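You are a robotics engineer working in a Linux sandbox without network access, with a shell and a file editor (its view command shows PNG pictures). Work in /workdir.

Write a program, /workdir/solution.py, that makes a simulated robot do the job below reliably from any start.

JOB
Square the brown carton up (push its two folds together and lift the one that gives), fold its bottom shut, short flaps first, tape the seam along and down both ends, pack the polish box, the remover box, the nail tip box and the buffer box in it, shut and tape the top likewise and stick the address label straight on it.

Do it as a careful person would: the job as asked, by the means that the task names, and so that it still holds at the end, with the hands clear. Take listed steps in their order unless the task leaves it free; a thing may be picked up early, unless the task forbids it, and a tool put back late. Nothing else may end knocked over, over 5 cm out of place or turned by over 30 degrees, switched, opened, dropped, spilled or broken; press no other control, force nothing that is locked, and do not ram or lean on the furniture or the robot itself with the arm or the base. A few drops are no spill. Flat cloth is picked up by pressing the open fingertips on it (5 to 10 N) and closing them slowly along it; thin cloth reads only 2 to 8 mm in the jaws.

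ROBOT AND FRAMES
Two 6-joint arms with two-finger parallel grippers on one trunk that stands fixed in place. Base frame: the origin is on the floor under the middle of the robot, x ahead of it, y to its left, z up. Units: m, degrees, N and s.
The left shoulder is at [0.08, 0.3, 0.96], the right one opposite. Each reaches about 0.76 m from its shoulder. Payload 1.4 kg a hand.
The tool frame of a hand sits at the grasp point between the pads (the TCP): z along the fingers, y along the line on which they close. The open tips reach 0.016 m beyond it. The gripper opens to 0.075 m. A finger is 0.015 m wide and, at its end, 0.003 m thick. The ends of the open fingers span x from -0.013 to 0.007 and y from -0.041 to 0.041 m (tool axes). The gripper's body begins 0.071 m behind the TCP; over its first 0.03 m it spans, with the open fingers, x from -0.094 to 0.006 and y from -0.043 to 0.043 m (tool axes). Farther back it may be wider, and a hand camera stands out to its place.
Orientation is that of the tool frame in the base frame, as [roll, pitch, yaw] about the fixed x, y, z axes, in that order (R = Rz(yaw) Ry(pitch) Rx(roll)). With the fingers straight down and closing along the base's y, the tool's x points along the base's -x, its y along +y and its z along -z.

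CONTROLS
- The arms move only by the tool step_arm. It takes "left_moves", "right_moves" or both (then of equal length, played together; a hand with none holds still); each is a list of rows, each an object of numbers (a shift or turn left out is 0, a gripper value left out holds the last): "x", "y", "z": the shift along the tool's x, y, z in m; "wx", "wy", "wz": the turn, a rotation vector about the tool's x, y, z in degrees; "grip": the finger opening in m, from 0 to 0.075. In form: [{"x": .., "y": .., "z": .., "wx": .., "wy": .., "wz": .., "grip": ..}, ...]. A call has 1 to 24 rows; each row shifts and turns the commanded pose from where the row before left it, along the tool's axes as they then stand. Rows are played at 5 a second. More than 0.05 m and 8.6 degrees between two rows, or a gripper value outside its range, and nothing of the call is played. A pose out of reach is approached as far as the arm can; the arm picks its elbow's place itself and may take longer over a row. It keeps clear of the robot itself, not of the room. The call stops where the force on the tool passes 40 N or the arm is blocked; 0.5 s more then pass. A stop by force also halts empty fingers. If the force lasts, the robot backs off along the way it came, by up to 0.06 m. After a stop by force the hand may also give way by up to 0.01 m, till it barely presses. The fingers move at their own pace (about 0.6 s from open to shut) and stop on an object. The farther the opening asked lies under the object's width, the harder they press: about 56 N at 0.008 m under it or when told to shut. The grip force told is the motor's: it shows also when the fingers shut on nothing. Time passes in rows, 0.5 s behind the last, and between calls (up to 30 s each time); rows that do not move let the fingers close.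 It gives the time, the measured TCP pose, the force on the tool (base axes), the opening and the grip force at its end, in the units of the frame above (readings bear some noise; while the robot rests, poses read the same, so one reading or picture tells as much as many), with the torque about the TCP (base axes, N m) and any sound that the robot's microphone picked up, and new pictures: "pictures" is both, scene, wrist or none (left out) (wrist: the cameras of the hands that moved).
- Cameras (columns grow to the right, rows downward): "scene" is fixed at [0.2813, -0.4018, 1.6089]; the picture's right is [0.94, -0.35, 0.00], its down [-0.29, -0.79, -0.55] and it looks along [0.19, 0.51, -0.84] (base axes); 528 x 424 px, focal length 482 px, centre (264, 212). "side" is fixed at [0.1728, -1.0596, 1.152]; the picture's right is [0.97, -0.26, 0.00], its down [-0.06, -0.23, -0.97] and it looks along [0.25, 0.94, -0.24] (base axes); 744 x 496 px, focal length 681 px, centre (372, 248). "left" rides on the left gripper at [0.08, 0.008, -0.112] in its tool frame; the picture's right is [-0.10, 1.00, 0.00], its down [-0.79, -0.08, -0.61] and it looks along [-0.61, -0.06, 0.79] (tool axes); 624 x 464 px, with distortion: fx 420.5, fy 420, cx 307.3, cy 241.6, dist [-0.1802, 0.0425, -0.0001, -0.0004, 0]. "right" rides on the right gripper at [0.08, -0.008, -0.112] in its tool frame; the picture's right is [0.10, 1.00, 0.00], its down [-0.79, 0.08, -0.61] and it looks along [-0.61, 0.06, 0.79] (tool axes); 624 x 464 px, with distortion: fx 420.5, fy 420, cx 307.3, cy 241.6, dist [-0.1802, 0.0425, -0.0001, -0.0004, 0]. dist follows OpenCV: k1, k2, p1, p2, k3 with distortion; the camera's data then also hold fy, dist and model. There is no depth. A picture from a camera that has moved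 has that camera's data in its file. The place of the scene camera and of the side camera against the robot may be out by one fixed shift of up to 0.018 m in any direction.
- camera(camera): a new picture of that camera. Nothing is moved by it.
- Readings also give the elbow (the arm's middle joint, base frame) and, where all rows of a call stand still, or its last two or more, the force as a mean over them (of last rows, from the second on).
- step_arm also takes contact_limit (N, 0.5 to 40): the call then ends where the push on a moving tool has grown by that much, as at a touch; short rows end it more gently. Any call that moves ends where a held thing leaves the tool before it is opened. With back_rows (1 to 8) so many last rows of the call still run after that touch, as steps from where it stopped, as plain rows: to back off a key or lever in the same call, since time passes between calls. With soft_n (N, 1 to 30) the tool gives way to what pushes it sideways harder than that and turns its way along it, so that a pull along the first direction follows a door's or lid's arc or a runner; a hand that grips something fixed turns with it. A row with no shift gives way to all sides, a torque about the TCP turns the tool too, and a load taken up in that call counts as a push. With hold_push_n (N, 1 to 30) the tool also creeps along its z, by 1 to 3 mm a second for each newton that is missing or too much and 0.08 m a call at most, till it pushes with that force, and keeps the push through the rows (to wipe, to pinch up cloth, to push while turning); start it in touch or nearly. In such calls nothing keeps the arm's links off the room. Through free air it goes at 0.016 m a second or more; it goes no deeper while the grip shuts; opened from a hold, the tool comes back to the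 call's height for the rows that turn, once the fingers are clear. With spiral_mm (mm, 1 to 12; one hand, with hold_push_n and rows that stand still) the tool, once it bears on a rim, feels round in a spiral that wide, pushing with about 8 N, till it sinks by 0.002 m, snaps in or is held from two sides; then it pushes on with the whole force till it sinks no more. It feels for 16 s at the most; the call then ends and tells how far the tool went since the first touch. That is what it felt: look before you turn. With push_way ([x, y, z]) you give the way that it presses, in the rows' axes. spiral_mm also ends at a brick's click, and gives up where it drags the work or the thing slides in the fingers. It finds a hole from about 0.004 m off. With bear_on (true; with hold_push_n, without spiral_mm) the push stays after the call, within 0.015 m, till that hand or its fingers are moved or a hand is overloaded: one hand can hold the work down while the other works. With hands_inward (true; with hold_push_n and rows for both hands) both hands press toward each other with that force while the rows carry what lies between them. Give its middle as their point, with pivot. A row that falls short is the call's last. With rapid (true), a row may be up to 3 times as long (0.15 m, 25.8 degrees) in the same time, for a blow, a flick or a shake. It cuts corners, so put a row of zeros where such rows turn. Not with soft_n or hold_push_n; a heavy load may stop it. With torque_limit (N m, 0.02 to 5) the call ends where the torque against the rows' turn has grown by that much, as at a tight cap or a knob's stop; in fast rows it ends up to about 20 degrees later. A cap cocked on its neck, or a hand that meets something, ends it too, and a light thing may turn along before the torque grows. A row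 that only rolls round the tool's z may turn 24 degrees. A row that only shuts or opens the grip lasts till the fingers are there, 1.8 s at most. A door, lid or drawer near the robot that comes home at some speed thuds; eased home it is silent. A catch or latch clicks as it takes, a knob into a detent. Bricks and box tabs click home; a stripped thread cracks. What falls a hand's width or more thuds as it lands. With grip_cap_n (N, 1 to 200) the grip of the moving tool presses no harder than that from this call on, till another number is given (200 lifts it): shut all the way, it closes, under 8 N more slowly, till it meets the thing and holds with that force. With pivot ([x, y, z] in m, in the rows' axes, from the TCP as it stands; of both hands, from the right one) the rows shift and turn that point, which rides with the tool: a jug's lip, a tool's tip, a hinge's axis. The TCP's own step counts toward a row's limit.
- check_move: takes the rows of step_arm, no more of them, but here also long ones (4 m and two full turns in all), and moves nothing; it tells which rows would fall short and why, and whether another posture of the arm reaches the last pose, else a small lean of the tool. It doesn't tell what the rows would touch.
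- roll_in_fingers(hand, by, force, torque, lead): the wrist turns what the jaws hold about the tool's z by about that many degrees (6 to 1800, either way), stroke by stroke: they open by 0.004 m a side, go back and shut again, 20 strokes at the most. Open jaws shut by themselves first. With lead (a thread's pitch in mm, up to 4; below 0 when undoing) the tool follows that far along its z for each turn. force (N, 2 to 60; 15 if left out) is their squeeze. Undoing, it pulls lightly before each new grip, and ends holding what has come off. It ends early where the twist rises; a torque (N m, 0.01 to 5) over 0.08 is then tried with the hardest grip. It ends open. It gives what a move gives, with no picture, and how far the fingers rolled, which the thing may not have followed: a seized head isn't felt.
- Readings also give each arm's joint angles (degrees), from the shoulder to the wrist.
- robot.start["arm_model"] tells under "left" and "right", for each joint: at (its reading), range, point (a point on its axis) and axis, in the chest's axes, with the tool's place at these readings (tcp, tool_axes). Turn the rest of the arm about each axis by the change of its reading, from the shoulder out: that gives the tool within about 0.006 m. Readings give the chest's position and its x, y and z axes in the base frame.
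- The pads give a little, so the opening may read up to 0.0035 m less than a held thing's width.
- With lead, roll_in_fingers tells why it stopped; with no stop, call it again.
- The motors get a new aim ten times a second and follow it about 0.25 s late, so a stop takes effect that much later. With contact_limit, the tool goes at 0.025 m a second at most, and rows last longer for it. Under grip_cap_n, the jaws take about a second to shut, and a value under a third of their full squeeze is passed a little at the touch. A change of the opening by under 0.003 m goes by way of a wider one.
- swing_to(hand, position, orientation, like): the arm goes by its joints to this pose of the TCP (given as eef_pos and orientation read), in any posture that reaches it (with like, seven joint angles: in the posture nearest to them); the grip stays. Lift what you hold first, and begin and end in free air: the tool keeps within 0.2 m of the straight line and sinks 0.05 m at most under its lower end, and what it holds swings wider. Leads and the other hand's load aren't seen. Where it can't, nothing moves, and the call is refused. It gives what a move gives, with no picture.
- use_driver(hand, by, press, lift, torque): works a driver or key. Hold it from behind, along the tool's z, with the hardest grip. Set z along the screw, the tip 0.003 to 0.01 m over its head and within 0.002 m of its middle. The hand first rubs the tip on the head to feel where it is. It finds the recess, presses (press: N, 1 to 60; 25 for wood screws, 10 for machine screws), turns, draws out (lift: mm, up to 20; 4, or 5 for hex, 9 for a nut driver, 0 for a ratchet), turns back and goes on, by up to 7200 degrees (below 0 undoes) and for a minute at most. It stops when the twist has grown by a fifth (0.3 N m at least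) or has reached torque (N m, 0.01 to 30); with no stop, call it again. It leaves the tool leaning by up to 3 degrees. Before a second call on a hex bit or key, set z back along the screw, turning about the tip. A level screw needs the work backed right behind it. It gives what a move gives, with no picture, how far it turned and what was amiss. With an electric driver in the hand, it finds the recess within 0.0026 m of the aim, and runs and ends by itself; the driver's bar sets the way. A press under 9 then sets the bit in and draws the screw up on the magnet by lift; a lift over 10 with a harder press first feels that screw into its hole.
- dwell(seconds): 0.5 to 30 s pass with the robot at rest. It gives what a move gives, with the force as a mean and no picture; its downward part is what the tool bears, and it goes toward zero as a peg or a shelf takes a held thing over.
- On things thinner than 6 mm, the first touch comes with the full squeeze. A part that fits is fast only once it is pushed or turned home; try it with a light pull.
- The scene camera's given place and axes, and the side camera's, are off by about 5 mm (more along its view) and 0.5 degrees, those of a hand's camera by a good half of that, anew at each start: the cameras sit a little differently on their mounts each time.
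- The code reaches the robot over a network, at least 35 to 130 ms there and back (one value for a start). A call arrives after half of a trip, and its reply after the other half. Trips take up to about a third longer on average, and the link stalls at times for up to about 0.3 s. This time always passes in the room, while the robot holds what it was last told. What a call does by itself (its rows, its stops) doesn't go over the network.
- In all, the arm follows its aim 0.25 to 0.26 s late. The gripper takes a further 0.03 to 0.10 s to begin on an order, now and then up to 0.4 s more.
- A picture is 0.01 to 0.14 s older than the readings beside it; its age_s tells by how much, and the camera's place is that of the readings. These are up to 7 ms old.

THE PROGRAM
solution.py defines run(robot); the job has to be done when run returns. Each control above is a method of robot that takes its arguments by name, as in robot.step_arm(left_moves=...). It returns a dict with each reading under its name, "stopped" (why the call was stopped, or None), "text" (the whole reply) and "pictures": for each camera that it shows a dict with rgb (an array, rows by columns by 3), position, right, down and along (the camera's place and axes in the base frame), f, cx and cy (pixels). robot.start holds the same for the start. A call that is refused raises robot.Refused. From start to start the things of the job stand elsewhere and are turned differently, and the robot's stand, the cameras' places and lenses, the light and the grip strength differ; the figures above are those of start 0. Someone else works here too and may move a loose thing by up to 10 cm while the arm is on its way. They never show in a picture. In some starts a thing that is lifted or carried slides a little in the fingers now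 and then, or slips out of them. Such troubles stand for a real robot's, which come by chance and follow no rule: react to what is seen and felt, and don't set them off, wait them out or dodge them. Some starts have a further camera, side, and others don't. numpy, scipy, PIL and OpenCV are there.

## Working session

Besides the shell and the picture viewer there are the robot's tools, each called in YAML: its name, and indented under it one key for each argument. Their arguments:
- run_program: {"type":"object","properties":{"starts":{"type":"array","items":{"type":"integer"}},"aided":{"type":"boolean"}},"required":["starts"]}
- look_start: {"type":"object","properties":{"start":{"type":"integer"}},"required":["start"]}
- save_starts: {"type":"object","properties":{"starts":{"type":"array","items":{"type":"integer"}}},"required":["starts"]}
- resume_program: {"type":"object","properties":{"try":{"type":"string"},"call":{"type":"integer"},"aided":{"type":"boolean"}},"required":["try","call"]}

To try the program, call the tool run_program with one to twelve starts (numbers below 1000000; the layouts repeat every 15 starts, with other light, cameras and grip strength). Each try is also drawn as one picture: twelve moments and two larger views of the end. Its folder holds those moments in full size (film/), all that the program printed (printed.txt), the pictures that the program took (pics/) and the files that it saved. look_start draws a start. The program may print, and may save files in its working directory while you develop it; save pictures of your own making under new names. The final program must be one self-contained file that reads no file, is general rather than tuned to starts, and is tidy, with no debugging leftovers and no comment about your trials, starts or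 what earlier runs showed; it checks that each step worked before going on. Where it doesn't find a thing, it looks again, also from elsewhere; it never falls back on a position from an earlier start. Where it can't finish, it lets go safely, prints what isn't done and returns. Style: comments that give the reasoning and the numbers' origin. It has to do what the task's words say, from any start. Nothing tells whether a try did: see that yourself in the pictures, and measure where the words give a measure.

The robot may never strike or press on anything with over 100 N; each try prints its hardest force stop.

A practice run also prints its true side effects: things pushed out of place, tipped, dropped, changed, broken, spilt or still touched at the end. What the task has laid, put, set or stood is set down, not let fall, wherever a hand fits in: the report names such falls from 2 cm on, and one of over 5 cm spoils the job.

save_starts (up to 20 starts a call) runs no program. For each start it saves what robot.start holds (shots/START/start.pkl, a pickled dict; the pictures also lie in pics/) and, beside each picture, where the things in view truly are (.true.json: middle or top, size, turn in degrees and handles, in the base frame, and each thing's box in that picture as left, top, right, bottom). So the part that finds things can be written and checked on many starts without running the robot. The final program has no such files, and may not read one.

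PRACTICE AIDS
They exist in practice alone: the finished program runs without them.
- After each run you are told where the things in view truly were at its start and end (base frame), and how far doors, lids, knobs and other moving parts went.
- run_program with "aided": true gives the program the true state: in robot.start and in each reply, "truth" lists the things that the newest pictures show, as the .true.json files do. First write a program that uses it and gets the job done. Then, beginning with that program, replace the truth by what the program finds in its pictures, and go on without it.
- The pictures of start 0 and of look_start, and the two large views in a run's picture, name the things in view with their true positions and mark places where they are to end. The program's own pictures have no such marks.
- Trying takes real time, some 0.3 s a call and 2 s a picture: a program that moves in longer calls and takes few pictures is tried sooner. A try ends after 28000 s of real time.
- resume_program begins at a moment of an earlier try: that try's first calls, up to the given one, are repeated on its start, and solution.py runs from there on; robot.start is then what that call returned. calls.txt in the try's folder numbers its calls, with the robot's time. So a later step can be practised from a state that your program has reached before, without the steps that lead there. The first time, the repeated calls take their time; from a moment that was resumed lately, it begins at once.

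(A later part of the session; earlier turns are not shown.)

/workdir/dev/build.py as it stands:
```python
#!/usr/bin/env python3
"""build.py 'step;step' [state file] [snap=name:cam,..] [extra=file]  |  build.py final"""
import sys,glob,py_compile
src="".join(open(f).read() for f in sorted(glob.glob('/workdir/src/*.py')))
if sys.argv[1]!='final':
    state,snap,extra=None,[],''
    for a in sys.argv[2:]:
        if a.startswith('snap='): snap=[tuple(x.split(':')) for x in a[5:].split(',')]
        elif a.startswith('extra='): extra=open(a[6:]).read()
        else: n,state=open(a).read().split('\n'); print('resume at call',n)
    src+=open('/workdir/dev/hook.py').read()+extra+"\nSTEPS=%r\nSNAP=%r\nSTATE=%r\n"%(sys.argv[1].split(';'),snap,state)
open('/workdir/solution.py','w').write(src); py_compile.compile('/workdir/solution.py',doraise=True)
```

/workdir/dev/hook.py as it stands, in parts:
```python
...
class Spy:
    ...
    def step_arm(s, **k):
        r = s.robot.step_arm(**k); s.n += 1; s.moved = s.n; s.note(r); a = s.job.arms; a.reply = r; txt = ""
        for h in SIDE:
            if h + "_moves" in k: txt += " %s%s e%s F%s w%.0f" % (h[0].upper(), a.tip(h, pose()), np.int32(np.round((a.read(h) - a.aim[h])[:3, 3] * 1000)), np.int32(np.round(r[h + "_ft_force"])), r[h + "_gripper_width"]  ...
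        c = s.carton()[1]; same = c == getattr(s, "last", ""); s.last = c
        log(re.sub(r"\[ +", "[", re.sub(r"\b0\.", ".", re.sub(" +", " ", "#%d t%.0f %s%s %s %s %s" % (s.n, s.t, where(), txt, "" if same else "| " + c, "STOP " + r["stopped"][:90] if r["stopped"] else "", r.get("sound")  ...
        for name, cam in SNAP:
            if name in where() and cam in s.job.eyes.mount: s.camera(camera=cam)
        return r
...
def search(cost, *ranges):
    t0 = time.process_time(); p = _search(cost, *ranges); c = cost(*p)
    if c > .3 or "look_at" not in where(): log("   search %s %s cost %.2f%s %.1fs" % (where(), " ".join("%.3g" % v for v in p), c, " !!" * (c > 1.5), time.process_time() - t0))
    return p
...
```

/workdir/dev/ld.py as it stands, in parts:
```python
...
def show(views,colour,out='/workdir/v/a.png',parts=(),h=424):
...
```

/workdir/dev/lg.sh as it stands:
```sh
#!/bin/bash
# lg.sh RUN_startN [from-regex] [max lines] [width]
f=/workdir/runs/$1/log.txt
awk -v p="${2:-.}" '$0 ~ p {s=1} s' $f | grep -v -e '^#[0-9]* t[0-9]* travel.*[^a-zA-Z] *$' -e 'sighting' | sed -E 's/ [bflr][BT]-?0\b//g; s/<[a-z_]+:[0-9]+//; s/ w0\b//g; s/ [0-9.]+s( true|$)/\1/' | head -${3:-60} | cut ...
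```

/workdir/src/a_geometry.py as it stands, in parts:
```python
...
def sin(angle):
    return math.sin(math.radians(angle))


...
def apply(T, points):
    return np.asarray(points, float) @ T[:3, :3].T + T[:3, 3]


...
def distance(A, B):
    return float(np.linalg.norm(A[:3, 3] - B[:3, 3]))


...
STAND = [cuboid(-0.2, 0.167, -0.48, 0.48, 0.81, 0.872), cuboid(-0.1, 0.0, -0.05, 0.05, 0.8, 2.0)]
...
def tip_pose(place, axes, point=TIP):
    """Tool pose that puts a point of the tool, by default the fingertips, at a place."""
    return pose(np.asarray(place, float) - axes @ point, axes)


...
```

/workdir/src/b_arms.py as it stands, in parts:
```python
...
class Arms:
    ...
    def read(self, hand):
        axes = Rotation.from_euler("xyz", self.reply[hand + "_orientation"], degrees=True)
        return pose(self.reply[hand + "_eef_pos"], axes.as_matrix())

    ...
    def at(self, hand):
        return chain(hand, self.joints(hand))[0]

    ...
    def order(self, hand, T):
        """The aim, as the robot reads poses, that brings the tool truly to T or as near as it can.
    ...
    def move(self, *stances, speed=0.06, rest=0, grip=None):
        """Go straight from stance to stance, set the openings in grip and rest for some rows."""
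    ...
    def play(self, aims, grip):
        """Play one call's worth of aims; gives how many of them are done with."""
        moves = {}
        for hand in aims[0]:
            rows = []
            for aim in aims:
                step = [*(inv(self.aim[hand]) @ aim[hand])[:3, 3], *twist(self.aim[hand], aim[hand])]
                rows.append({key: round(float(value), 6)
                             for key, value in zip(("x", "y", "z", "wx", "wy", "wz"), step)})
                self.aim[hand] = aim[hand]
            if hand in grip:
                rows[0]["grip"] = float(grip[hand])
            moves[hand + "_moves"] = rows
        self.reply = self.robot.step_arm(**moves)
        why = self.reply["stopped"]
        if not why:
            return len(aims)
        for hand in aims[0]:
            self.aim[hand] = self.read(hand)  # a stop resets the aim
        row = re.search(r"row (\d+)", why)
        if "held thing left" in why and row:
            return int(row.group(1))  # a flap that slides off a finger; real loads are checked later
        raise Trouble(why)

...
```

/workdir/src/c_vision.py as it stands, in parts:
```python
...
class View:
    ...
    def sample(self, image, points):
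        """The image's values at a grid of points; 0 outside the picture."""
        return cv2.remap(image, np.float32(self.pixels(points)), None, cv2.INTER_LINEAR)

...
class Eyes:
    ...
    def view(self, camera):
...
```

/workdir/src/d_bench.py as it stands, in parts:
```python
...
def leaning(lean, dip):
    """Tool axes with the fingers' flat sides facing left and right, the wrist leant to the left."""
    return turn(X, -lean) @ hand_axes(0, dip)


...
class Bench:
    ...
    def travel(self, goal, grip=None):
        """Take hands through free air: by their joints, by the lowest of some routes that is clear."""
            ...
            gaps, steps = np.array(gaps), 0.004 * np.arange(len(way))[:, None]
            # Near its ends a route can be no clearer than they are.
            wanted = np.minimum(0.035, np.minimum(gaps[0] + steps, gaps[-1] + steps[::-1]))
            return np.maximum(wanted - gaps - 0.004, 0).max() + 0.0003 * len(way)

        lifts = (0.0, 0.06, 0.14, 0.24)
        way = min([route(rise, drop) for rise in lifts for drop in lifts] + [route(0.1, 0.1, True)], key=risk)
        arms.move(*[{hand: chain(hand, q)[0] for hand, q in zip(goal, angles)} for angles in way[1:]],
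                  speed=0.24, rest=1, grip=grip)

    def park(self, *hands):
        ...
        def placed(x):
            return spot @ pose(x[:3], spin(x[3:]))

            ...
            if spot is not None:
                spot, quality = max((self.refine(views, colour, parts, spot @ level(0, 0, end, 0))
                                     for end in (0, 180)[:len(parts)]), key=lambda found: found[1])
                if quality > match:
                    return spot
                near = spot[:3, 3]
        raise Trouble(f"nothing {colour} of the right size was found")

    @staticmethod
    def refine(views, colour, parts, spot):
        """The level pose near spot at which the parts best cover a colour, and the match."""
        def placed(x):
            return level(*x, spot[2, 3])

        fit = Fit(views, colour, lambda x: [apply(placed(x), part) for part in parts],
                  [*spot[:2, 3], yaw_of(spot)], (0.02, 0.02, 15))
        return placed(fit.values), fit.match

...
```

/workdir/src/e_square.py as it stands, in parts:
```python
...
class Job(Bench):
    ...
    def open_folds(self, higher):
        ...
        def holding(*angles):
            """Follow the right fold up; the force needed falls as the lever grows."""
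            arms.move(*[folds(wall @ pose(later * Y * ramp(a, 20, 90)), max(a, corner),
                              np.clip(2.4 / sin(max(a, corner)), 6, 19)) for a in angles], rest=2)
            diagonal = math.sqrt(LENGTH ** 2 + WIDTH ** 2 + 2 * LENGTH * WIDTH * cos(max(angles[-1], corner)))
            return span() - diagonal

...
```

run_program:
  starts: [1,4,3]
  aided: true

```text
start 1: the program ran to its end; ended at 97 s after 59 calls; force stops 0; side effects: none; picture: runs/048_start1/film.png
truly, at the start (base frame, m): brown carton middle [0.499, -0.104, 0.742], turned -88.0 degrees; polish box middle [0.562, 0.319, 0.763], turned 178.0 degrees; brown carton inside top [0.457, -0.106, 0.818], turned -88.0 degrees; remover box middle [0.559, 0.236, 0.765], turned 178.0 degrees; nail tip box middle [0.439, 0.323, 0.757], turned 178.0 degrees; buffer box middle [0.436, 0.24, 0.759], turned 178.0 degrees; address label middle [0.481, 0.129, 0.821], turned 178.0 degrees; brown carton left bottom flap middle [0.416, -0.077, 0.748], turned to 0.0 degrees (shut 90.0, open 0.0); brown carton front bottom flap middle [0.413, -0.107, 0.742], turned to 0.0 degrees (shut 90.0, open 0.0); label feeder middle [0.48, 0.091, 0.783], turned 178.0 degrees; brown carton back bottom flap middle [0.418, -0.257, 0.751], turned to 0.0 degrees (shut 90.0, open 0.0); brown carton left wall middle [0.498, -0.074, 0.748], turned to 2.0 degrees (shut 90.0, open 0.0); green work board middle [0.503, 0.196, 0.743], turned 178.0 degrees; brown carton right bottom flap middle [0.423, -0.287, 0.744], turned to -0.0 degrees (shut 90.0, open 0.0); brown carton back wall middle [0.504, -0.254, 0.751], turned to 178.0 degrees (shut 90.0, open 0.0); brown carton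 right wall middle [0.506, -0.284, 0.744], turned to 2.0 degrees (shut 90.0, open 0.0)
truly, at the end (base frame, m): brown carton middle [0.5, -0.089, 0.742], turned -90.0 degrees; polish box middle [0.562, 0.319, 0.763], turned 178.0 degrees; brown carton inside top [0.458, -0.089, 0.818], turned -90.0 degrees; remover box middle [0.559, 0.236, 0.765], turned 178.0 degrees; nail tip box middle [0.439, 0.323, 0.757], turned 178.0 degrees; buffer box middle [0.436, 0.24, 0.759], turned 178.0 degrees; address label middle [0.481, 0.129, 0.821], turned 178.0 degrees; brown carton left bottom flap middle [0.417, -0.059, 0.748], turned to 0.4 degrees (shut 90.0, open 0.0); label feeder middle [0.48, 0.091, 0.783], turned 178.0 degrees; brown carton front bottom flap middle [0.413, -0.089, 0.742], turned to 0.0 degrees (shut 90.0, open 0.0); brown carton right bottom flap middle [0.417, -0.269, 0.744], turned to -0.0 degrees (shut 90.0, open 0.0); brown carton back bottom flap middle [0.413, -0.239, 0.751], turned to 0.0 degrees (shut 90.0, open 0.0); brown carton left wall middle [0.5, -0.059, 0.748], turned to 2.0 degrees (shut 90.0, open 0.0); brown carton right wall middle [0.499, -0.27, 0.744], turned to 2.0 degrees (shut 90.0, open 0.0); brown carton back wall middle [0.499, -0.239, 0.751], turned to 178.0 degrees (shut 90.0, open 0.0); red tape gun middle [0.538, -0.453, 0.775], turned 6.0 degrees
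truly, parts that move: brown carton left bottom flap turns from 90 (shut) to 0 (open) degrees: 0 at the start, 0 to 0.4 on the way, 0.4 at the end; brown carton front bottom flap turns from 90 (shut) to 0 (open) degrees: 0 at the start, 0 to 0 on the way, 0 at the end; brown carton back bottom flap turns from 90 (shut) to 0 (open) degrees: 0 at the start, 0 to 0 on the way, 0 at the end; brown carton left wall turns from 90 (shut) to 0 (open) degrees: 2 at the start, 2 to 2 on the way, 2 at the end; brown carton right bottom flap turns from 90 (shut) to 0 (open) degrees: -0 at the start, -0 to -0 on the way, -0 at the end; brown carton back wall turns from 90 (shut) to 0 (open) degrees: 178 at the start, 178 to 178 on the way, 178 at the end; brown carton right wall turns from 90 (shut) to 0 (open) degrees: 2 at the start, 2 to 2 on the way, 2 at the end; brown carton back top flap turns from 90 (shut) to 0 (open) degrees: 0 at the start, 0 to 0 on the way, 0 at the end
FAILED square_up TypeError("can't multiply sequence by non-int of type 'numpy.bool'")
C[ 0.5   -0.164  0.746] y-0 p1 r0 w2 bB0 fB0 lB0 rB-0 rT-0

start 4: the program ran to its end; ended at 296 s after 152 calls; force stops 0; side effects: none; picture: runs/048_start4/film.png
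truly, at the start (base frame, m): brown carton middle [0.455, -0.071, 0.742], turned -72.0 degrees; polish box middle [0.424, 0.329, 0.763], turned -77.0 degrees; brown carton inside top [0.415, -0.084, 0.818], turned -72.0 degrees; remover box middle [0.505, 0.347, 0.765], turned -77.0 degrees; nail tip box middle [0.451, 0.209, 0.757], turned -77.0 degrees; buffer box middle [0.532, 0.227, 0.759], turned -77.0 degrees; address label middle [0.629, 0.297, 0.821], turned -77.0 degrees; brown carton left bottom flap middle [0.367, -0.068, 0.748], turned to 0.0 degrees (shut 90.0, open 0.0); brown carton front bottom flap middle [0.372, -0.098, 0.742], turned to 0.0 degrees (shut 90.0, open 0.0); brown carton left wall middle [0.445, -0.043, 0.748], turned to 2.0 degrees (shut 90.0, open 0.0); green work board middle [0.558, 0.302, 0.743], turned -77.0 degrees; brown carton back bottom flap middle [0.418, -0.241, 0.751], turned to 0.0 degrees (shut 90.0, open 0.0); brown carton left top flap middle [0.524, -0.018, 0.748], turned to 0.0 degrees (shut 90.0, open 0.0); brown carton right bottom flap middle [0.431, -0.268, 0.744], turned to -0.0 degrees (shut 90.0, open 0.0); brown carton front top flap middle [0.537, -0.045, 0.742], turned to 0.0 degrees (shut 90.0, open 0.0); brown carton back wall middle [0.501, -0.214, 0.751], turned to 178.0 degrees (shut 90.0, open 0.0)
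truly, at the end (base frame, m): brown carton middle [0.33, -0.075, 0.742], turned -95.0 degrees; polish box middle [0.424, 0.329, 0.763], turned -77.0 degrees; brown carton inside top [0.288, -0.071, 0.818], turned -95.0 degrees; remover box middle [0.505, 0.347, 0.765], turned -77.0 degrees; nail tip box middle [0.451, 0.209, 0.757], turned -77.0 degrees; buffer box middle [0.532, 0.227, 0.759], turned -77.0 degrees; address label middle [0.629, 0.297, 0.821], turned -77.0 degrees; brown carton left bottom flap middle [0.25, -0.038, 0.748], turned to 0.2 degrees (shut 90.0, open 0.0); brown carton right bottom flap middle [0.232, -0.247, 0.744], turned to -0.1 degrees (shut 90.0, open 0.0); brown carton back bottom flap middle [0.231, -0.217, 0.751], turned to 0.2 degrees (shut 90.0, open 0.0); brown carton front bottom flap middle [0.244, -0.067, 0.742], turned to -0.1 degrees (shut 90.0, open 0.0); brown carton left wall middle [0.332, -0.045, 0.748], turned to 2.0 degrees (shut 90.0, open 0.0); brown carton right wall middle [0.314, -0.254, 0.744], turned to 2.0 degrees (shut 90.0, open 0.0); brown carton back wall middle [0.317, -0.224, 0.751], turned to 178.0 degrees (shut 90.0, open 0.0); brown carton left top flap middle [0.415, -0.052, 0.748], turned to 0.0 degrees (shut 90.0, open 0.0); brown carton right top flap middle [0.396, -0.262, 0.744], turned to 0.1 degrees (shut 90.0, open 0.0)
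truly, parts that move: brown carton left bottom flap turns from 90 (shut) to 0 (open) degrees: 0 at the start, 0 to 0.2 on the way, 0.2 at the end; brown carton front bottom flap turns from 90 (shut) to 0 (open) degrees: 0 at the start, -0.1 to 0.1 on the way, -0.1 at the end; brown carton left wall turns from 90 (shut) to 0 (open) degrees: 2 at the start, 2 to 9.3 on the way, 2 at the end; brown carton back bottom flap turns from 90 (shut) to 0 (open) degrees: 0 at the start, 0 to 0.2 on the way, 0.2 at the end; brown carton left top flap turns from 90 (shut) to 0 (open) degrees: 0 at the start, 0 to 0 on the way, 0 at the end; brown carton right bottom flap turns from 90 (shut) to 0 (open) degrees: -0 at the start, -0.1 to -0 on the way, -0.1 at the end; brown carton front top flap turns from 90 (shut) to 0 (open) degrees: 0 at the start, 0 to 0.3 on the way, 0.3 at the end; brown carton back wall turns from 90 (shut) to 0 (open) degrees: 178 at the start, 170.8 to 178 on the way, 178 at the end
FAILED square_up Trouble('the carton does not stay open')
C[ 0.323 -0.15   0.746] y-5 p0 r0 w2 bB0 fB-0 lB0 rB-0 lT0 rT0

start 3: the program ran to its end; ended at 240 s after 131 calls; force stops 1, the hardest at 52 N; side effects: none; picture: runs/048_start3/film.png
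truly, at the start (base frame, m): brown carton middle [0.328, -0.053, 0.742], turned -78.0 degrees; polish box middle [0.563, 0.154, 0.763], turned 85.0 degrees; brown carton inside top [0.287, -0.062, 0.818], turned -78.0 degrees; remover box middle [0.48, 0.161, 0.765], turned 85.0 degrees; nail tip box middle [0.573, 0.276, 0.757], turned 85.0 degrees; buffer box middle [0.491, 0.283, 0.759], turned 85.0 degrees; address label middle [0.377, 0.245, 0.821], turned 85.0 degrees; label feeder middle [0.339, 0.248, 0.783], turned 85.0 degrees; brown carton left wall middle [0.322, -0.024, 0.748], turned to 2.0 degrees (shut 90.0, open 0.0); brown carton back wall middle [0.36, -0.2, 0.751], turned to 178.0 degrees (shut 90.0, open 0.0); brown carton front bottom flap middle [0.244, -0.071, 0.742], turned to 0.0 degrees (shut 90.0, open 0.0); brown carton left bottom flap middle [0.241, -0.041, 0.748], turned to 0.0 degrees (shut 90.0, open 0.0); brown carton back bottom flap middle [0.275, -0.218, 0.751], turned to 0.0 degrees (shut 90.0, open 0.0); green work board middle [0.443, 0.219, 0.743], turned 85.0 degrees; brown carton front top flap middle [0.413, -0.035, 0.742], turned to 0.0 degrees (shut 90.0, open 0.0); brown carton left top flap middle [0.402, -0.006, 0.748], turned to 0.0 degrees (shut 90.0, open 0.0)
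truly, at the end (base frame, m): brown carton middle [0.324, -0.074, 0.742], turned -77.0 degrees; polish box middle [0.563, 0.154, 0.763], turned 85.0 degrees; brown carton inside top [0.283, -0.084, 0.818], turned -77.0 degrees; remover box middle [0.48, 0.161, 0.765], turned 85.0 degrees; nail tip box middle [0.573, 0.276, 0.757], turned 85.0 degrees; buffer box middle [0.491, 0.283, 0.759], turned 85.0 degrees; address label middle [0.377, 0.245, 0.821], turned 85.0 degrees; brown carton back bottom flap middle [0.274, -0.24, 0.751], turned to 0.0 degrees (shut 90.0, open 0.0); brown carton right bottom flap middle [0.285, -0.269, 0.744], turned to 0.1 degrees (shut 90.0, open 0.0); brown carton left bottom flap middle [0.237, -0.064, 0.748], turned to 0.0 degrees (shut 90.0, open 0.0); brown carton left wall middle [0.317, -0.045, 0.748], turned to 2.0 degrees (shut 90.0, open 0.0); brown carton right wall middle [0.365, -0.25, 0.744], turned to 2.0 degrees (shut 90.0, open 0.0); brown carton back wall middle [0.358, -0.22, 0.751], turned to 178.0 degrees (shut 90.0, open 0.0); brown carton front bottom flap middle [0.24, -0.094, 0.742], turned to 0.2 degrees (shut 90.0, open 0.0); red tape gun middle [0.32, -0.448, 0.775], turned 1.0 degrees; brown work board middle [0.337, -0.452, 0.743], turned -88.0 degrees
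truly, parts that move: brown carton left wall turns from 90 (shut) to 0 (open) degrees: 2 at the start, 2 to 6.1 on the way, 2 at the end; brown carton back wall turns from 90 (shut) to 0 (open) degrees: 178 at the start, 173.9 to 178 on the way, 178 at the end; brown carton front bottom flap turns from 90 (shut) to 0 (open) degrees: 0 at the start, 0 to 0.2 on the way, 0.2 at the end; brown carton left bottom flap turns from 90 (shut) to 0 (open) degrees: 0 at the start, 0 to 0 on the way, 0 at the end; brown carton back bottom flap turns from 90 (shut) to 0 (open) degrees: 0 at the start, 0 to 0 on the way, 0 at the end; brown carton front top flap turns from 90 (shut) to 0 (open) degrees: 0 at the start, 0 to 0.1 on the way, 0.1 at the end; brown carton left top flap turns from 90 (shut) to 0 (open) degrees: 0 at the start, 0 to 0 on the way, 0 at the end; brown carton right bottom flap turns from 90 (shut) to 0 (open) degrees: -0 at the start, -0 to 0.1 on the way, 0.1 at the end
FAILED square_up TypeError("can't multiply sequence by non-int of type 'numpy.bool'")
C[ 0.341 -0.147  0.746] y13 p0 r0 w2 bB0 fB0 lB0 rB0
```

```bash
cd /workdir && dev/lg.sh 048_start4 find_box 42 165; echo; dev/lg.sh 048_start3 find_box 26 165; grep -B2 STOP runs/048_start3/log.txt | cut -c1-220; dev/lg.sh 048_start1 find_box 12 165; tail -7 runs/048_start1/log.txt
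```

```text
   fit20 seek:884 pink m0.92 0.420 0.335 -76.3 true ([0.424, 0.329, 0.763], -77.0)
   fit21 seek:884 teal m0.92 0.499 0.353 -76.7 true ([0.505, 0.347, 0.765], -77.0)
   fit22 seek:884 purple m0.88 0.444 0.215 -77.5 true ([0.451, 0.209, 0.757], -77.0)
   fit23 seek:884 yellow m0.74 0.526 0.234 -73.0 true ([0.532, 0.227, 0.759], -77.0)
   fit24 find_label:920 white m0.78 0.619 0.299 12.3 true ([0.629, 0.297, 0.821], -77.0)
   fit25 seek:884 red m0.96 0.399 -0.459 -0.5 true ([0.398, -0.456, 0.775], -1.0)
   fit26 seek:884 red m1.00 0.402 -0.458 180.0 true ([0.398, -0.456, 0.775], -1.0)
== square_up (call 40)
   search plan:1004 -0.06 0.04 -15 0 -0.03 2.38 13.8 14.7 75.9 62 cost 158.94 !!
   fit27 fit_carton:770 card m0.96 0.478 -0.144 18.2 true C[ 0.478 -0.143  0.747] y18 p0 r1 w2
#45 t79 open_folds:1014 L[.401 .028 .763] e[0 -3 1] F[0 0 1] R[.518 -.332 .763] e[0 1 0] F[0 1 0] | C[.478 -.143 .746] y18 p0 r0 w2 
#46 t81 open_folds:1017 L[.401 .029 .741] e[0 -1 4] F[0 0 11] R[.517 -.333 .742] e[0 0 4] F[-2 0 9] 
#47 t86 open_folds:1031 L[.366 .052 .744] e[0 13 -3] F[1 3 0] R[.375 -.313 .747] e[0 -11 -2] F[-1 -4 0] | C[.391 -.128 .747] y2 p-0 r0 w2 
#48 t88 open_folds:1033 L[.362 .051 .744] e[-6 20 -9] F[-1 7 1] R[.377 -.312 .749] e[7 -17 -3] F[2 -8 3] | C[.391 -.127 .746] y2 p0 r1 w2 
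#49 t91 open_folds:1034 L[.367 .049 .746] e[-10 48 -25] F[1 14 -2] R[.368 -.308 .761] e[13 -39 -12] F[0 -14 0] | C[.39 -.128 .753] y-0 p0 r1 w7 
#50 t95 open_folds:1036 L[.363 .058 .742] e[-2 17 -7] F[0 6 4] R[.374 -.292 .834] e[7 -22 -5] F[1 -8 0] | C[.391 -.115 .788] y1 p-0 r-10 w8 
#51 t97 open_folds:1037 L[.363 .054 .743] e[-2 13 -6] F[0 4 0] R[.375 -.31 .754] e[2 -8 -2] F[0 -3 1] | C[.391 -.125 .748] y1 p0 r1 w4 
#52 t99 square_up:948 L[.364 .064 .791] e[1 0 -2] F[1 0 0] R[.374 -.321 .803] e[0 -1 -1] F[-1 0 0] | C[.391 -.127 .746] y1 p0 r0 w2 
   fit28 fit_carton:770 card m0.99 0.392 -0.130 1.2 2.8 true C[ 0.391 -0.127  0.746] y1 p-1 r1 w2
   search plan:1004 -0.0548 -0.00189 -1.18 -0.00345 -0.00539 13.5 14.2 13.8 83.7 79.4 cost 0.00
   fit29 fit_carton:770 card m1.00 0.390 -0.130 1.8 true C[ 0.391 -0.127  0.746] y1 p1 r1 w2
#61 t114 open_folds:1014 L[.39 .062 .761] e[0 0 1] F[0 0 1] R[.397 -.323 .76 ] e[1 -2 0] F[0 0 0] | C[.391 -.127 .746] y1 p1 r1 w2 
#62 t116 open_folds:1017 L[.39 .061 .739] e[1 0 4] F[-1 2 10] R[.396 -.322 .74 ] e[-1 -1 4] F[-2 -2 13] 
#63 t119 open_folds:1031 L[.348 .046 .744] e[7 9 -3] F[3 4 3] R[.342 -.316 .748] e[8 -10 -3] F[2 -4 3] | C[.343 -.133 .746] y-0 p1 r1 w2 
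#64 t121 open_folds:1033 L[.343 .046 .744] e[0 17 -7] F[-1 8 3] R[.336 -.316 .748] e[4 -17 -6] F[1 -7 0] | C[.34 -.133 .746] y0 p1 r1 w2 
#65 t124 open_folds:1034 L[.346 .043 .745] e[-5 43 -21] F[2 13 1] R[.328 -.313 .762] e[4 -38 -15] F[0 -14 2] | C[.337 -.133 .753] y-1 p1 r0 w8 
#66 t128 open_folds:1036 L[.342 .05 .743] e[1 13 -4] F[3 6 4] R[.337 -.298 .834] e[3 -24 -6] F[0 -8 1] | C[.34 -.123 .789] y0 p1 r-10 w9 
#67 t130 open_folds:1037 L[.341 .048 .742] e[0 10 -4] F[-1 3 2] R[.335 -.315 .755] e[1 -9 -1] F[-1 -2 0] | C[.339 -.131 .75 ] y-0 p1 r1 w5 
#68 t132 square_up:948 L[.342 .059 .792] e[1 1 -1] F[1 -2 -2] R[.335 -.326 .804] e[0 0 -1] F[1 0 -1] | C[.337 -.133 .746] y-0 p1 r1 w2 
   fit30 fit_carton:770 card m1.00 0.339 -0.135 -0.2 2.4 true C[ 0.337 -0.133  0.746] y-0 p0 r0 w2
   search plan:1004 -0.00493 0.00149 0.0379 -0.00127 -0.00116 13.9 14 14 83.5 84.2 cost 0.00
   fit31 fit_carton:770 card m1.00 0.336 -0.135 0.7 true C[ 0.337 -0.133  0.747] y-0 p0 r0 w2
#77 t146 open_folds:1014 L[.345 .056 .76 ] e[1 0 0] F[0 1 0] R[.343 -.328 .76 ] e[0 -2 0] F[0 -1 2] | C[.337 -.133 .746] y-0 p1 r1 w2 
#78 t148 open_folds:1017 L[.345 .056 .739] e[0 0 4] F[0 4 13] R[.343 -.328 .739] e[-1 -2 4] F[-1 -4 16] 
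#79 t149 open_folds:1031 L[.346 .046 .744] e[2 9 -3] F[2 3 3] R[.341 -.317 .748] e[4 -10 -3] F[1 -4 0] | C[.336 -.134 .746] y-0 p1 r1 w2 
#80 t152 open_folds:1033 L[.345 .045 .744] e[-2 17 -7] F[-1 7 0] R[.338 -.317 .748] e[3 -17 -6] F[0 -7 0] | C[.335 -.134 .746] y-0 p1 r1 w2 
#81 t155 open_folds:1034 L[.347 .042 .745] e[-7 44 -21] F[1 15 -1] R[.334 -.313 .763] e[5 -38 -15] F[-1 -13 0] | C[.334 -.133 .753] y-1 p1 r0 w8 
#82 t158 open_folds:1036 L[.344 .05 .742] e[0 13 -5] F[1 6 4] R[.341 -.298 .834] e[3 -24 -7] F[0 -9 1] | C[.336 -.124 .788] y0 p1 r-11 w8 
#83 t161 open_folds:1037 L[.343 .046 .743] e[0 9 -4] F[0 3 1] R[.336 -.317 .753] e[0 -10 -4] F[0 -2 0] | C[.334 -.133 .749] y-1 p1 r1 w4 
#84 t162 square_up:948 L[.344 .055 .79 ] e[1 -2 -2] F[1 0 -1] R[.336 -.329 .8 ] e[0 -2 -3] F[0 0 -1] | C[.333 -.136 .746] y-1 p1 r1 w2 
   fit32 fit_carton:770 card m1.00 0.335 -0.138 -0.9 2.3 true C[ 0.333 -0.136  0.746] y-1 p0 r0 w2
   search plan:1004 -0.00362 0.000371 0.263 -0.00339 0.00024 13.9 14 14 84 83.6 cost 0.00

   fit20 seek:884 pink m0.99 0.554 0.157 86.4 true ([0.563, 0.154, 0.763], 85.0)
   fit21 seek:884 teal m0.92 0.472 0.165 84.9 true ([0.48, 0.161, 0.765], 85.0)
   fit22 seek:884 purple m0.99 0.563 0.282 84.6 true ([0.573, 0.276, 0.757], 85.0)
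   fit23 seek:884 yellow m0.84 0.482 0.289 85.7 true ([0.491, 0.283, 0.759], 85.0)
   fit24 find_label:920 white m0.93 0.367 0.248 175.3 true ([0.377, 0.245, 0.821], 85.0)
   fit25 seek:884 red m0.93 0.213 -0.474 2.3 true ([0.227, -0.467, 0.775], 2.0)
   fit26 seek:884 red m1.00 0.227 -0.473 -176.8 true ([0.227, -0.467, 0.775], 2.0)
== square_up (call 50)
   search plan:1004 -0.06 0.0233 15 0 0.0284 14 11.2 13.5 62 88 cost 311.93 !!
   fit27 fit_carton:770 card m1.00 0.338 -0.129 12.7 true C[ 0.344 -0.127  0.747] y12 p0 r0 w2
#56 t100 open_folds:1014 L[.331 .066 .762] e[0 0 0] F[0 0 1] R[.416 -.307 .76 ] e[1 0 1] F[-2 0 0] | C[.344 -.126 .746] y12 p-0 r0 w2 
#57 t101 open_folds:1017 L[.33 .067 .741] e[-1 1 4] F[-12 9 31] R[.415 -.306 .739] e[1 1 5] F[0 -1 8] 
#58 t104 open_folds:1031 L[.318 .062 .746] e[73 15 -5] F[1 4 0] R[.414 -.29 .747] e[13 -42 -3] F[3 -6 0] | C[.338 -.122 .747] y15 p0 r1 w2 
#59 t105 open_folds:1033 L[.315 .062 .746] e[63 29 -11] F[0 2 0] R[.415 -.291 .747] e[20 -50 -5] F[1 -1 0] | C[.337 -.123 .747] y15 p0 r1 w2 
#60 t108 open_folds:1034 L[.313 .057 .747] e[41 65 -37] F[-3 14 5] R[.412 -.289 .76 ] e[37 -70 -17] F[5 -11 0] | C[.334 -.125 .753] y16 p-0 r1 w6 
#61 t111 open_folds:1036 L[.312 .061 .745] e[67 16 -6] F[-3 2 4] R[.417 -.287 .795] e[30 -69 -44] F[2 -4 -1] | C[.336 -.123 .77 ] y17 p-1 r-5 w6 
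#62 t113 open_folds:1037 L[.314 .057 .746] e[69 12 -4] F[-1 1 1] R[.413 -.302 .735] e[13 -55 -20] F[1 -2 31] | C[.336 -.128 .746] y15 p-0 r0 w2 
#63 t115 square_up:948 L[.385 .057 .796] e[72 -8 0] F[-1 1 1] R[.423 -.375 .749] e[9 -63 -35] F[2 0 0] | C[.339 -.13 .746] y13 p1 r0 w2 
   fit28 fit_carton:770 card m0.99 0.335 -0.133 13.3 2.2 true C[ 0.339 -0.13   0.746] y13 p1 r1 w2
   search plan:1004 -0.06 0.00445 15 0 0.029 14 13.1 14.5 62 88 cost 290.26 !!
   fit29 fit_carton:770 card m1.00 0.334 -0.135 13.5 true C[ 0.339 -0.129  0.747] y13 p2 r1 w2
#73 t130 open_folds:1014 L[.419 -.018 .943] e[97 -74 181] F[2 -2 1] R[.417 -.403 .918] e[-1 -88 159] F[-1 0 0] | C[.339 -.129 .746] y13 p-0 r1 w2 
#74 t132 open_folds:1017 L[.424 -.015 .921] e[102 -71 185] F[0 -1 1] R[.429 -.408 .896] e[10 -93 162] F[-2 0 0] 
#75 t136 open_folds:1031 L[.348 .039 .931] e[110 25 177] F[2 -1 1] R[.395 -.375 .893] e[-12 -100 138] F[0 -1 0] | C[.339 -.13 .746] y13 p1 r1 w2 
#76 t138 open_folds:1033 L[.339 .027 .935] e[94 26 174] F[0 0 0] R[.385 -.373 .89 ] e[-15 -106 133] F[2 0 0] | C[.339 -.129 .747] y13 p2 r1 w2 
#77 t142 open_folds:1034 L[.305 -.014 .953] e[42 28 164] F[-1 0 0] R[.346 -.357 .896] e[-31 -113 113] F[1 0 0] | C[.339 -.13 .747] y13 p1 r1 w2 
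#121 t230 travel:725<approach:958 L[.321 .056 .826] e[-1 -8 -47] F[0 -1 0] w0 R[.409 -.301 .82 ] e[-6 11 -49] F[-2 0 0] w0 | C[.339 -.13 .746] y13 p-0 r0 w2 lB0 rB0 bT0 fT0 lT0 rT0 
   fit35 fit_carton:770<see_carton:784 card m1.00 0.333 -0.133 13.6 0.2s true C[ 0.339 -0.13   0.746] y13 p-0 r0 w2 lB0 rB0 bT0 fT0 lT0 rT0
#125 t232 open_folds:1014<square_up:946 L[.326 .053 .745] e[3 -8 -18] F[0 -2 3] w0 R[.41 -.306 .747] e[-4 4 -12] F[1 -3 7] w0 | C[.341 -.147 .747] y13 p0 r2 w2 lB0 rB0 bT0 fT0 lT0 rT0 STOP stopped in row 5 (left hand): t
   fit20 seek:884 pink m0.78 0.567 0.314 -4.8 true ([0.562, 0.319, 0.763], 178.0)
   fit21 seek:884 teal m0.65 0.560 0.231 -2.8 true ([0.559, 0.236, 0.765], 178.0)
   fit22 seek:884 purple m0.70 0.445 0.326 -6.9 true ([0.439, 0.323, 0.757], 178.0)
   fit23 seek:884 yellow m0.71 0.438 0.240 -3.1 true ([0.436, 0.24, 0.759], 178.0)
   fit24 find_label:920 white m0.69 0.476 0.125 -92.7 true ([0.481, 0.129, 0.821], 178.0)
   fit25 seek:884 red m0.97 0.437 -0.492 4.3 true ([0.447, -0.481, 0.775], 6.0)
   fit26 seek:884 red m0.86 0.434 -0.491 -180.7 true ([0.447, -0.481, 0.775], 6.0)
== square_up (call 42)
   search plan:1004 -0.06 -0.0143 5.37 -0.0444 -0.0138 0 10 13.3 74.9 73.2 cost 3.03 !!
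   fit27 fit_carton:770 card m0.94 0.499 -0.184 2.3 true C[ 0.502 -0.179  0.747] y2 p0 r1 w2
   search plan:1004 -0.06 -0.0151 1.97 -0.0418 0.00146 0 12.1 12.7 72.5 80.8 cost 5.20 !!
   fit28 fit_carton:770 card m0.90 0.498 -0.185 2.7 true C[ 0.502 -0.179  0.746] y2 p-0 r1 w2
        (14, 0, 14), (14, 10, 15), (14, 10, 15), (84, 62, 88), (84, 62, 88))
        ^^^^^^^^^^^^^^^^^^^^^^^^^^^^^^^^^^^^^^^^^^^^^^^^^^^^^^^^^^^^^^^^^^^^
  File "solution.py", line 1188, in search
    if c > .3 or "look_at" not in where(): log("   search %s %s cost %.2f%s %.1fs" % (where(), " ".join("%.3g" % v for v in p), c, " !!" * (c > 1.5), time.process_time() - t0))
                                                                                                                                   ~~~~~~^~~~~~~~~~~
TypeError: can't multiply sequence by non-int of type 'numpy.bool'
```

```bash
cd /workdir && sed -n '58,60p' runs/048_start3/calls.txt | cut -c1-300; sed -i 's/" !!" \* (c > 1.5)/" !!" * int(c > 1.5)/' dev/hook.py; cat > dev/x2.py <<'EOF'
def exp(job):
    arms=job.arms
    def say(tag):
        t=arms.reply["text"]; print(tag,np.round((arms.read("left")-arms.aim["left"])[:3,3]*1e3),arms.reply["stopped"],[l[:420] for l in t.split("\n") if not re.match(r"(left_|right_|time|chest|truth)",l)][:3],[k for k in arms.reply if not re.match("left_|right_|chest",k)] if tag=="a" else "")
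    job.things={"stand":STAND}
    job.travel({"left":tip_pose((.36,.06,.77),leaning(14,62))})
    arms.move({"left":tip_pose((.26,.06,.77),leaning(14,62))}); say("a")
    arms.move({"left":tip_pose((.27,.06,.77),leaning(14,62))},rest=1); say("b")
    arms.reply=arms.robot.step_arm(left_moves=[{}],soft_n=30); say("soft")
    print(arms.robot.check_move(left_moves=[{"x":.02}]*4)["text"][:600])
EOF
dev/build.py 'exp(job)' runs/048_start3/state_survey.txt extra=dev/x2.py
```

```text
58 103.8 s step_arm
59 104.8 s step_arm
60 108.2 s step_arm
resume at call 50
```

resume_program:
  try: "048_start3"
  call: 50

```text
start 3: the program ran to its end; ended at 91 s after 5 calls; force stops 0; side effects: none; picture: runs/049_start3/film.png
truly, at the start (base frame, m): brown carton middle [0.328, -0.053, 0.742], turned -78.0 degrees; polish box middle [0.563, 0.154, 0.763], turned 85.0 degrees; brown carton inside top [0.287, -0.062, 0.818], turned -78.0 degrees; remover box middle [0.48, 0.161, 0.765], turned 85.0 degrees; nail tip box middle [0.573, 0.276, 0.757], turned 85.0 degrees; buffer box middle [0.491, 0.283, 0.759], turned 85.0 degrees; address label middle [0.377, 0.245, 0.821], turned 85.0 degrees; label feeder middle [0.339, 0.248, 0.783], turned 85.0 degrees; brown carton left wall middle [0.322, -0.024, 0.748], turned to 2.0 degrees (shut 90.0, open 0.0); brown carton back wall middle [0.36, -0.2, 0.751], turned to 178.0 degrees (shut 90.0, open 0.0); brown carton front bottom flap middle [0.244, -0.071, 0.742], turned to 0.0 degrees (shut 90.0, open 0.0); brown carton left bottom flap middle [0.241, -0.041, 0.748], turned to 0.0 degrees (shut 90.0, open 0.0); brown carton back bottom flap middle [0.275, -0.218, 0.751], turned to 0.0 degrees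 (shut 90.0, open 0.0); green work board middle [0.443, 0.219, 0.743], turned 85.0 degrees; brown carton front top flap middle [0.413, -0.035, 0.742], turned to 0.0 degrees (shut 90.0, open 0.0); brown carton left top flap middle [0.402, -0.006, 0.748], turned to 0.0 degrees (shut 90.0, open 0.0)
truly, at the end (base frame, m): brown carton middle [0.328, -0.053, 0.742], turned -78.0 degrees; polish box middle [0.563, 0.154, 0.763], turned 85.0 degrees; brown carton inside top [0.287, -0.062, 0.818], turned -78.0 degrees; remover box middle [0.48, 0.161, 0.765], turned 85.0 degrees; nail tip box middle [0.573, 0.276, 0.757], turned 85.0 degrees; buffer box middle [0.491, 0.283, 0.759], turned 85.0 degrees; address label middle [0.377, 0.245, 0.821], turned 85.0 degrees; brown carton left wall middle [0.322, -0.024, 0.748], turned to 2.0 degrees (shut 90.0, open 0.0); brown carton left top flap middle [0.402, -0.006, 0.748], turned to 0.0 degrees (shut 90.0, open 0.0); brown carton front top flap middle [0.413, -0.035, 0.742], turned to 0.0 degrees (shut 90.0, open 0.0); brown carton left bottom flap middle [0.241, -0.041, 0.748], turned to 0.0 degrees (shut 90.0, open 0.0); brown carton front bottom flap middle [0.244, -0.071, 0.742], turned to 0.0 degrees (shut 90.0, open 0.0); label feeder middle [0.339, 0.248, 0.783], turned 85.0 degrees; green work board middle [0.443, 0.219, 0.743], turned 85.0 degrees; red tape gun middle [0.32, -0.446, 0.775], turned 2.0 degrees; brown carton back wall middle [0.36, -0.2, 0.751], turned to 178.0 degrees (shut 90.0, open 0.0)
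truly, parts that move: brown carton left wall turns from 90 (shut) to 0 (open) degrees: 2 at the start, 2 to 2 on the way, 2 at the end; brown carton back wall turns from 90 (shut) to 0 (open) degrees: 178 at the start, 178 to 178 on the way, 178 at the end; brown carton front bottom flap turns from 90 (shut) to 0 (open) degrees: 0 at the start, 0 to 0 on the way, 0 at the end; brown carton left bottom flap turns from 90 (shut) to 0 (open) degrees: 0 at the start, 0 to 0 on the way, 0 at the end; brown carton back bottom flap turns from 90 (shut) to 0 (open) degrees: 0 at the start, 0 to 0 on the way, 0 at the end; brown carton front top flap turns from 90 (shut) to 0 (open) degrees: 0 at the start, 0 to 0 on the way, 0 at the end; brown carton left top flap turns from 90 (shut) to 0 (open) degrees: 0 at the start, 0 to 0 on the way, 0 at the end; brown carton right bottom flap turns from 90 (shut) to 0 (open) degrees: -0 at the start, -0 to -0 on the way, -0 at the end
a [55.  1. -0.] None ["left hand out of reach, approached as far as the arm can: row 5 (row 5: the arm would meet the robot's body; short by 0.01 m and 0.0 degrees)", "left joints allow a turn about the tool's z of: [170.0, -70.0]"] ['stopped', 'text', 'time', 'left hand out of reach, approached as far as the arm can', "left joints allow a turn about the tool's z of", 'pictures']
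b [56.  2.  0.] None ["left joints allow a turn about the tool's z of: [170.0, -70.0]"] 
soft [56.  2.  0.] None ["left joints allow a turn about the tool's z of: [170.0, -70.0]"] 
left hand would fall short: row 1, 2, 3, 4 (row 1: the arm would meet the robot's body; short by 0.007 m and 0.0 degrees; no clear posture reaches the last pose from here; it does with the tool turned by [0.0, -14.0, 4.0] degrees about the base axes)
```

```bash
cd /workdir
python3 - <<'EOF'
s=open('src/b_arms.py').read()
s=s.replace('''        why = self.reply["stopped"]
        if not why:
            return len(aims)
        for hand in aims[0]:
            self.aim[hand] = self.read(hand)  # a stop resets the aim
''','''        why = self.reply["stopped"]
        for hand in aims[0]:
            if why:  # a stop resets the aim
                self.aim[hand] = self.read(hand)
            elif hand + " hand out of reach" in self.reply["text"]:  # the aim stayed behind
                self.aim[hand] = self.order(hand, self.at(hand))
        if not why:
            return len(aims)
''')
s=s.replace('''    @staticmethod
    def between(''','''    def settle(self, stance):
        """A free hand that rests far off its aim has lost count of that aim: count anew from where it is."""
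        for hand, T in stance.items():
            aim = self.order(hand, self.at(hand))
            if distance(aim, self.aim[hand]) > (0.02 if hand in self.load else 0.006):
                self.aim[hand] = aim
                self.move({hand: T}, rest=1)

    @staticmethod
    def between(''')
open('src/b_arms.py','w').write(s)
s=open('src/d_bench.py').read()
s=s.replace('''                  speed=0.24, rest=1, grip=grip)
''','''                  speed=0.24, rest=2, grip=grip)
        arms.settle(goal)
''')
s=s.replace("return placed(fit.values), fit.match","""spot = placed(fit.values)
        seen = min(max(view.sample(view.clear, apply(spot, part)[None]).mean() for view in views) for part in parts)
        return spot, fit.match * min(1.0, 0.1 + 1.5 * seen)""")
s=s.replace('''best cover a colour, and the match."""''','''best cover a colour, and how well all of them show."""''')
open('src/d_bench.py','w').write(s)
s=open('src/e_square.py').read()
s=s.replace("np.clip(2.4 / sin(max(a, corner)), 6, 19)","np.clip(5.2 / sin(max(a, corner)), 6.5, 26)")
open('src/e_square.py','w').write(s)
s=open('dev/hook.py').read()
s=s.replace('''r.get("sound") or "")))))''','''" ".join(l[:130] for l in r["text"].split("\\n") if re.search("out of reach|sound|heard|thud|click", l[:60])))))))''')
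open('dev/hook.py','w').write(s)
EOF
dev/build.py 'survey;square_up;stand_bottom_up'
```

```text
(no output)
```

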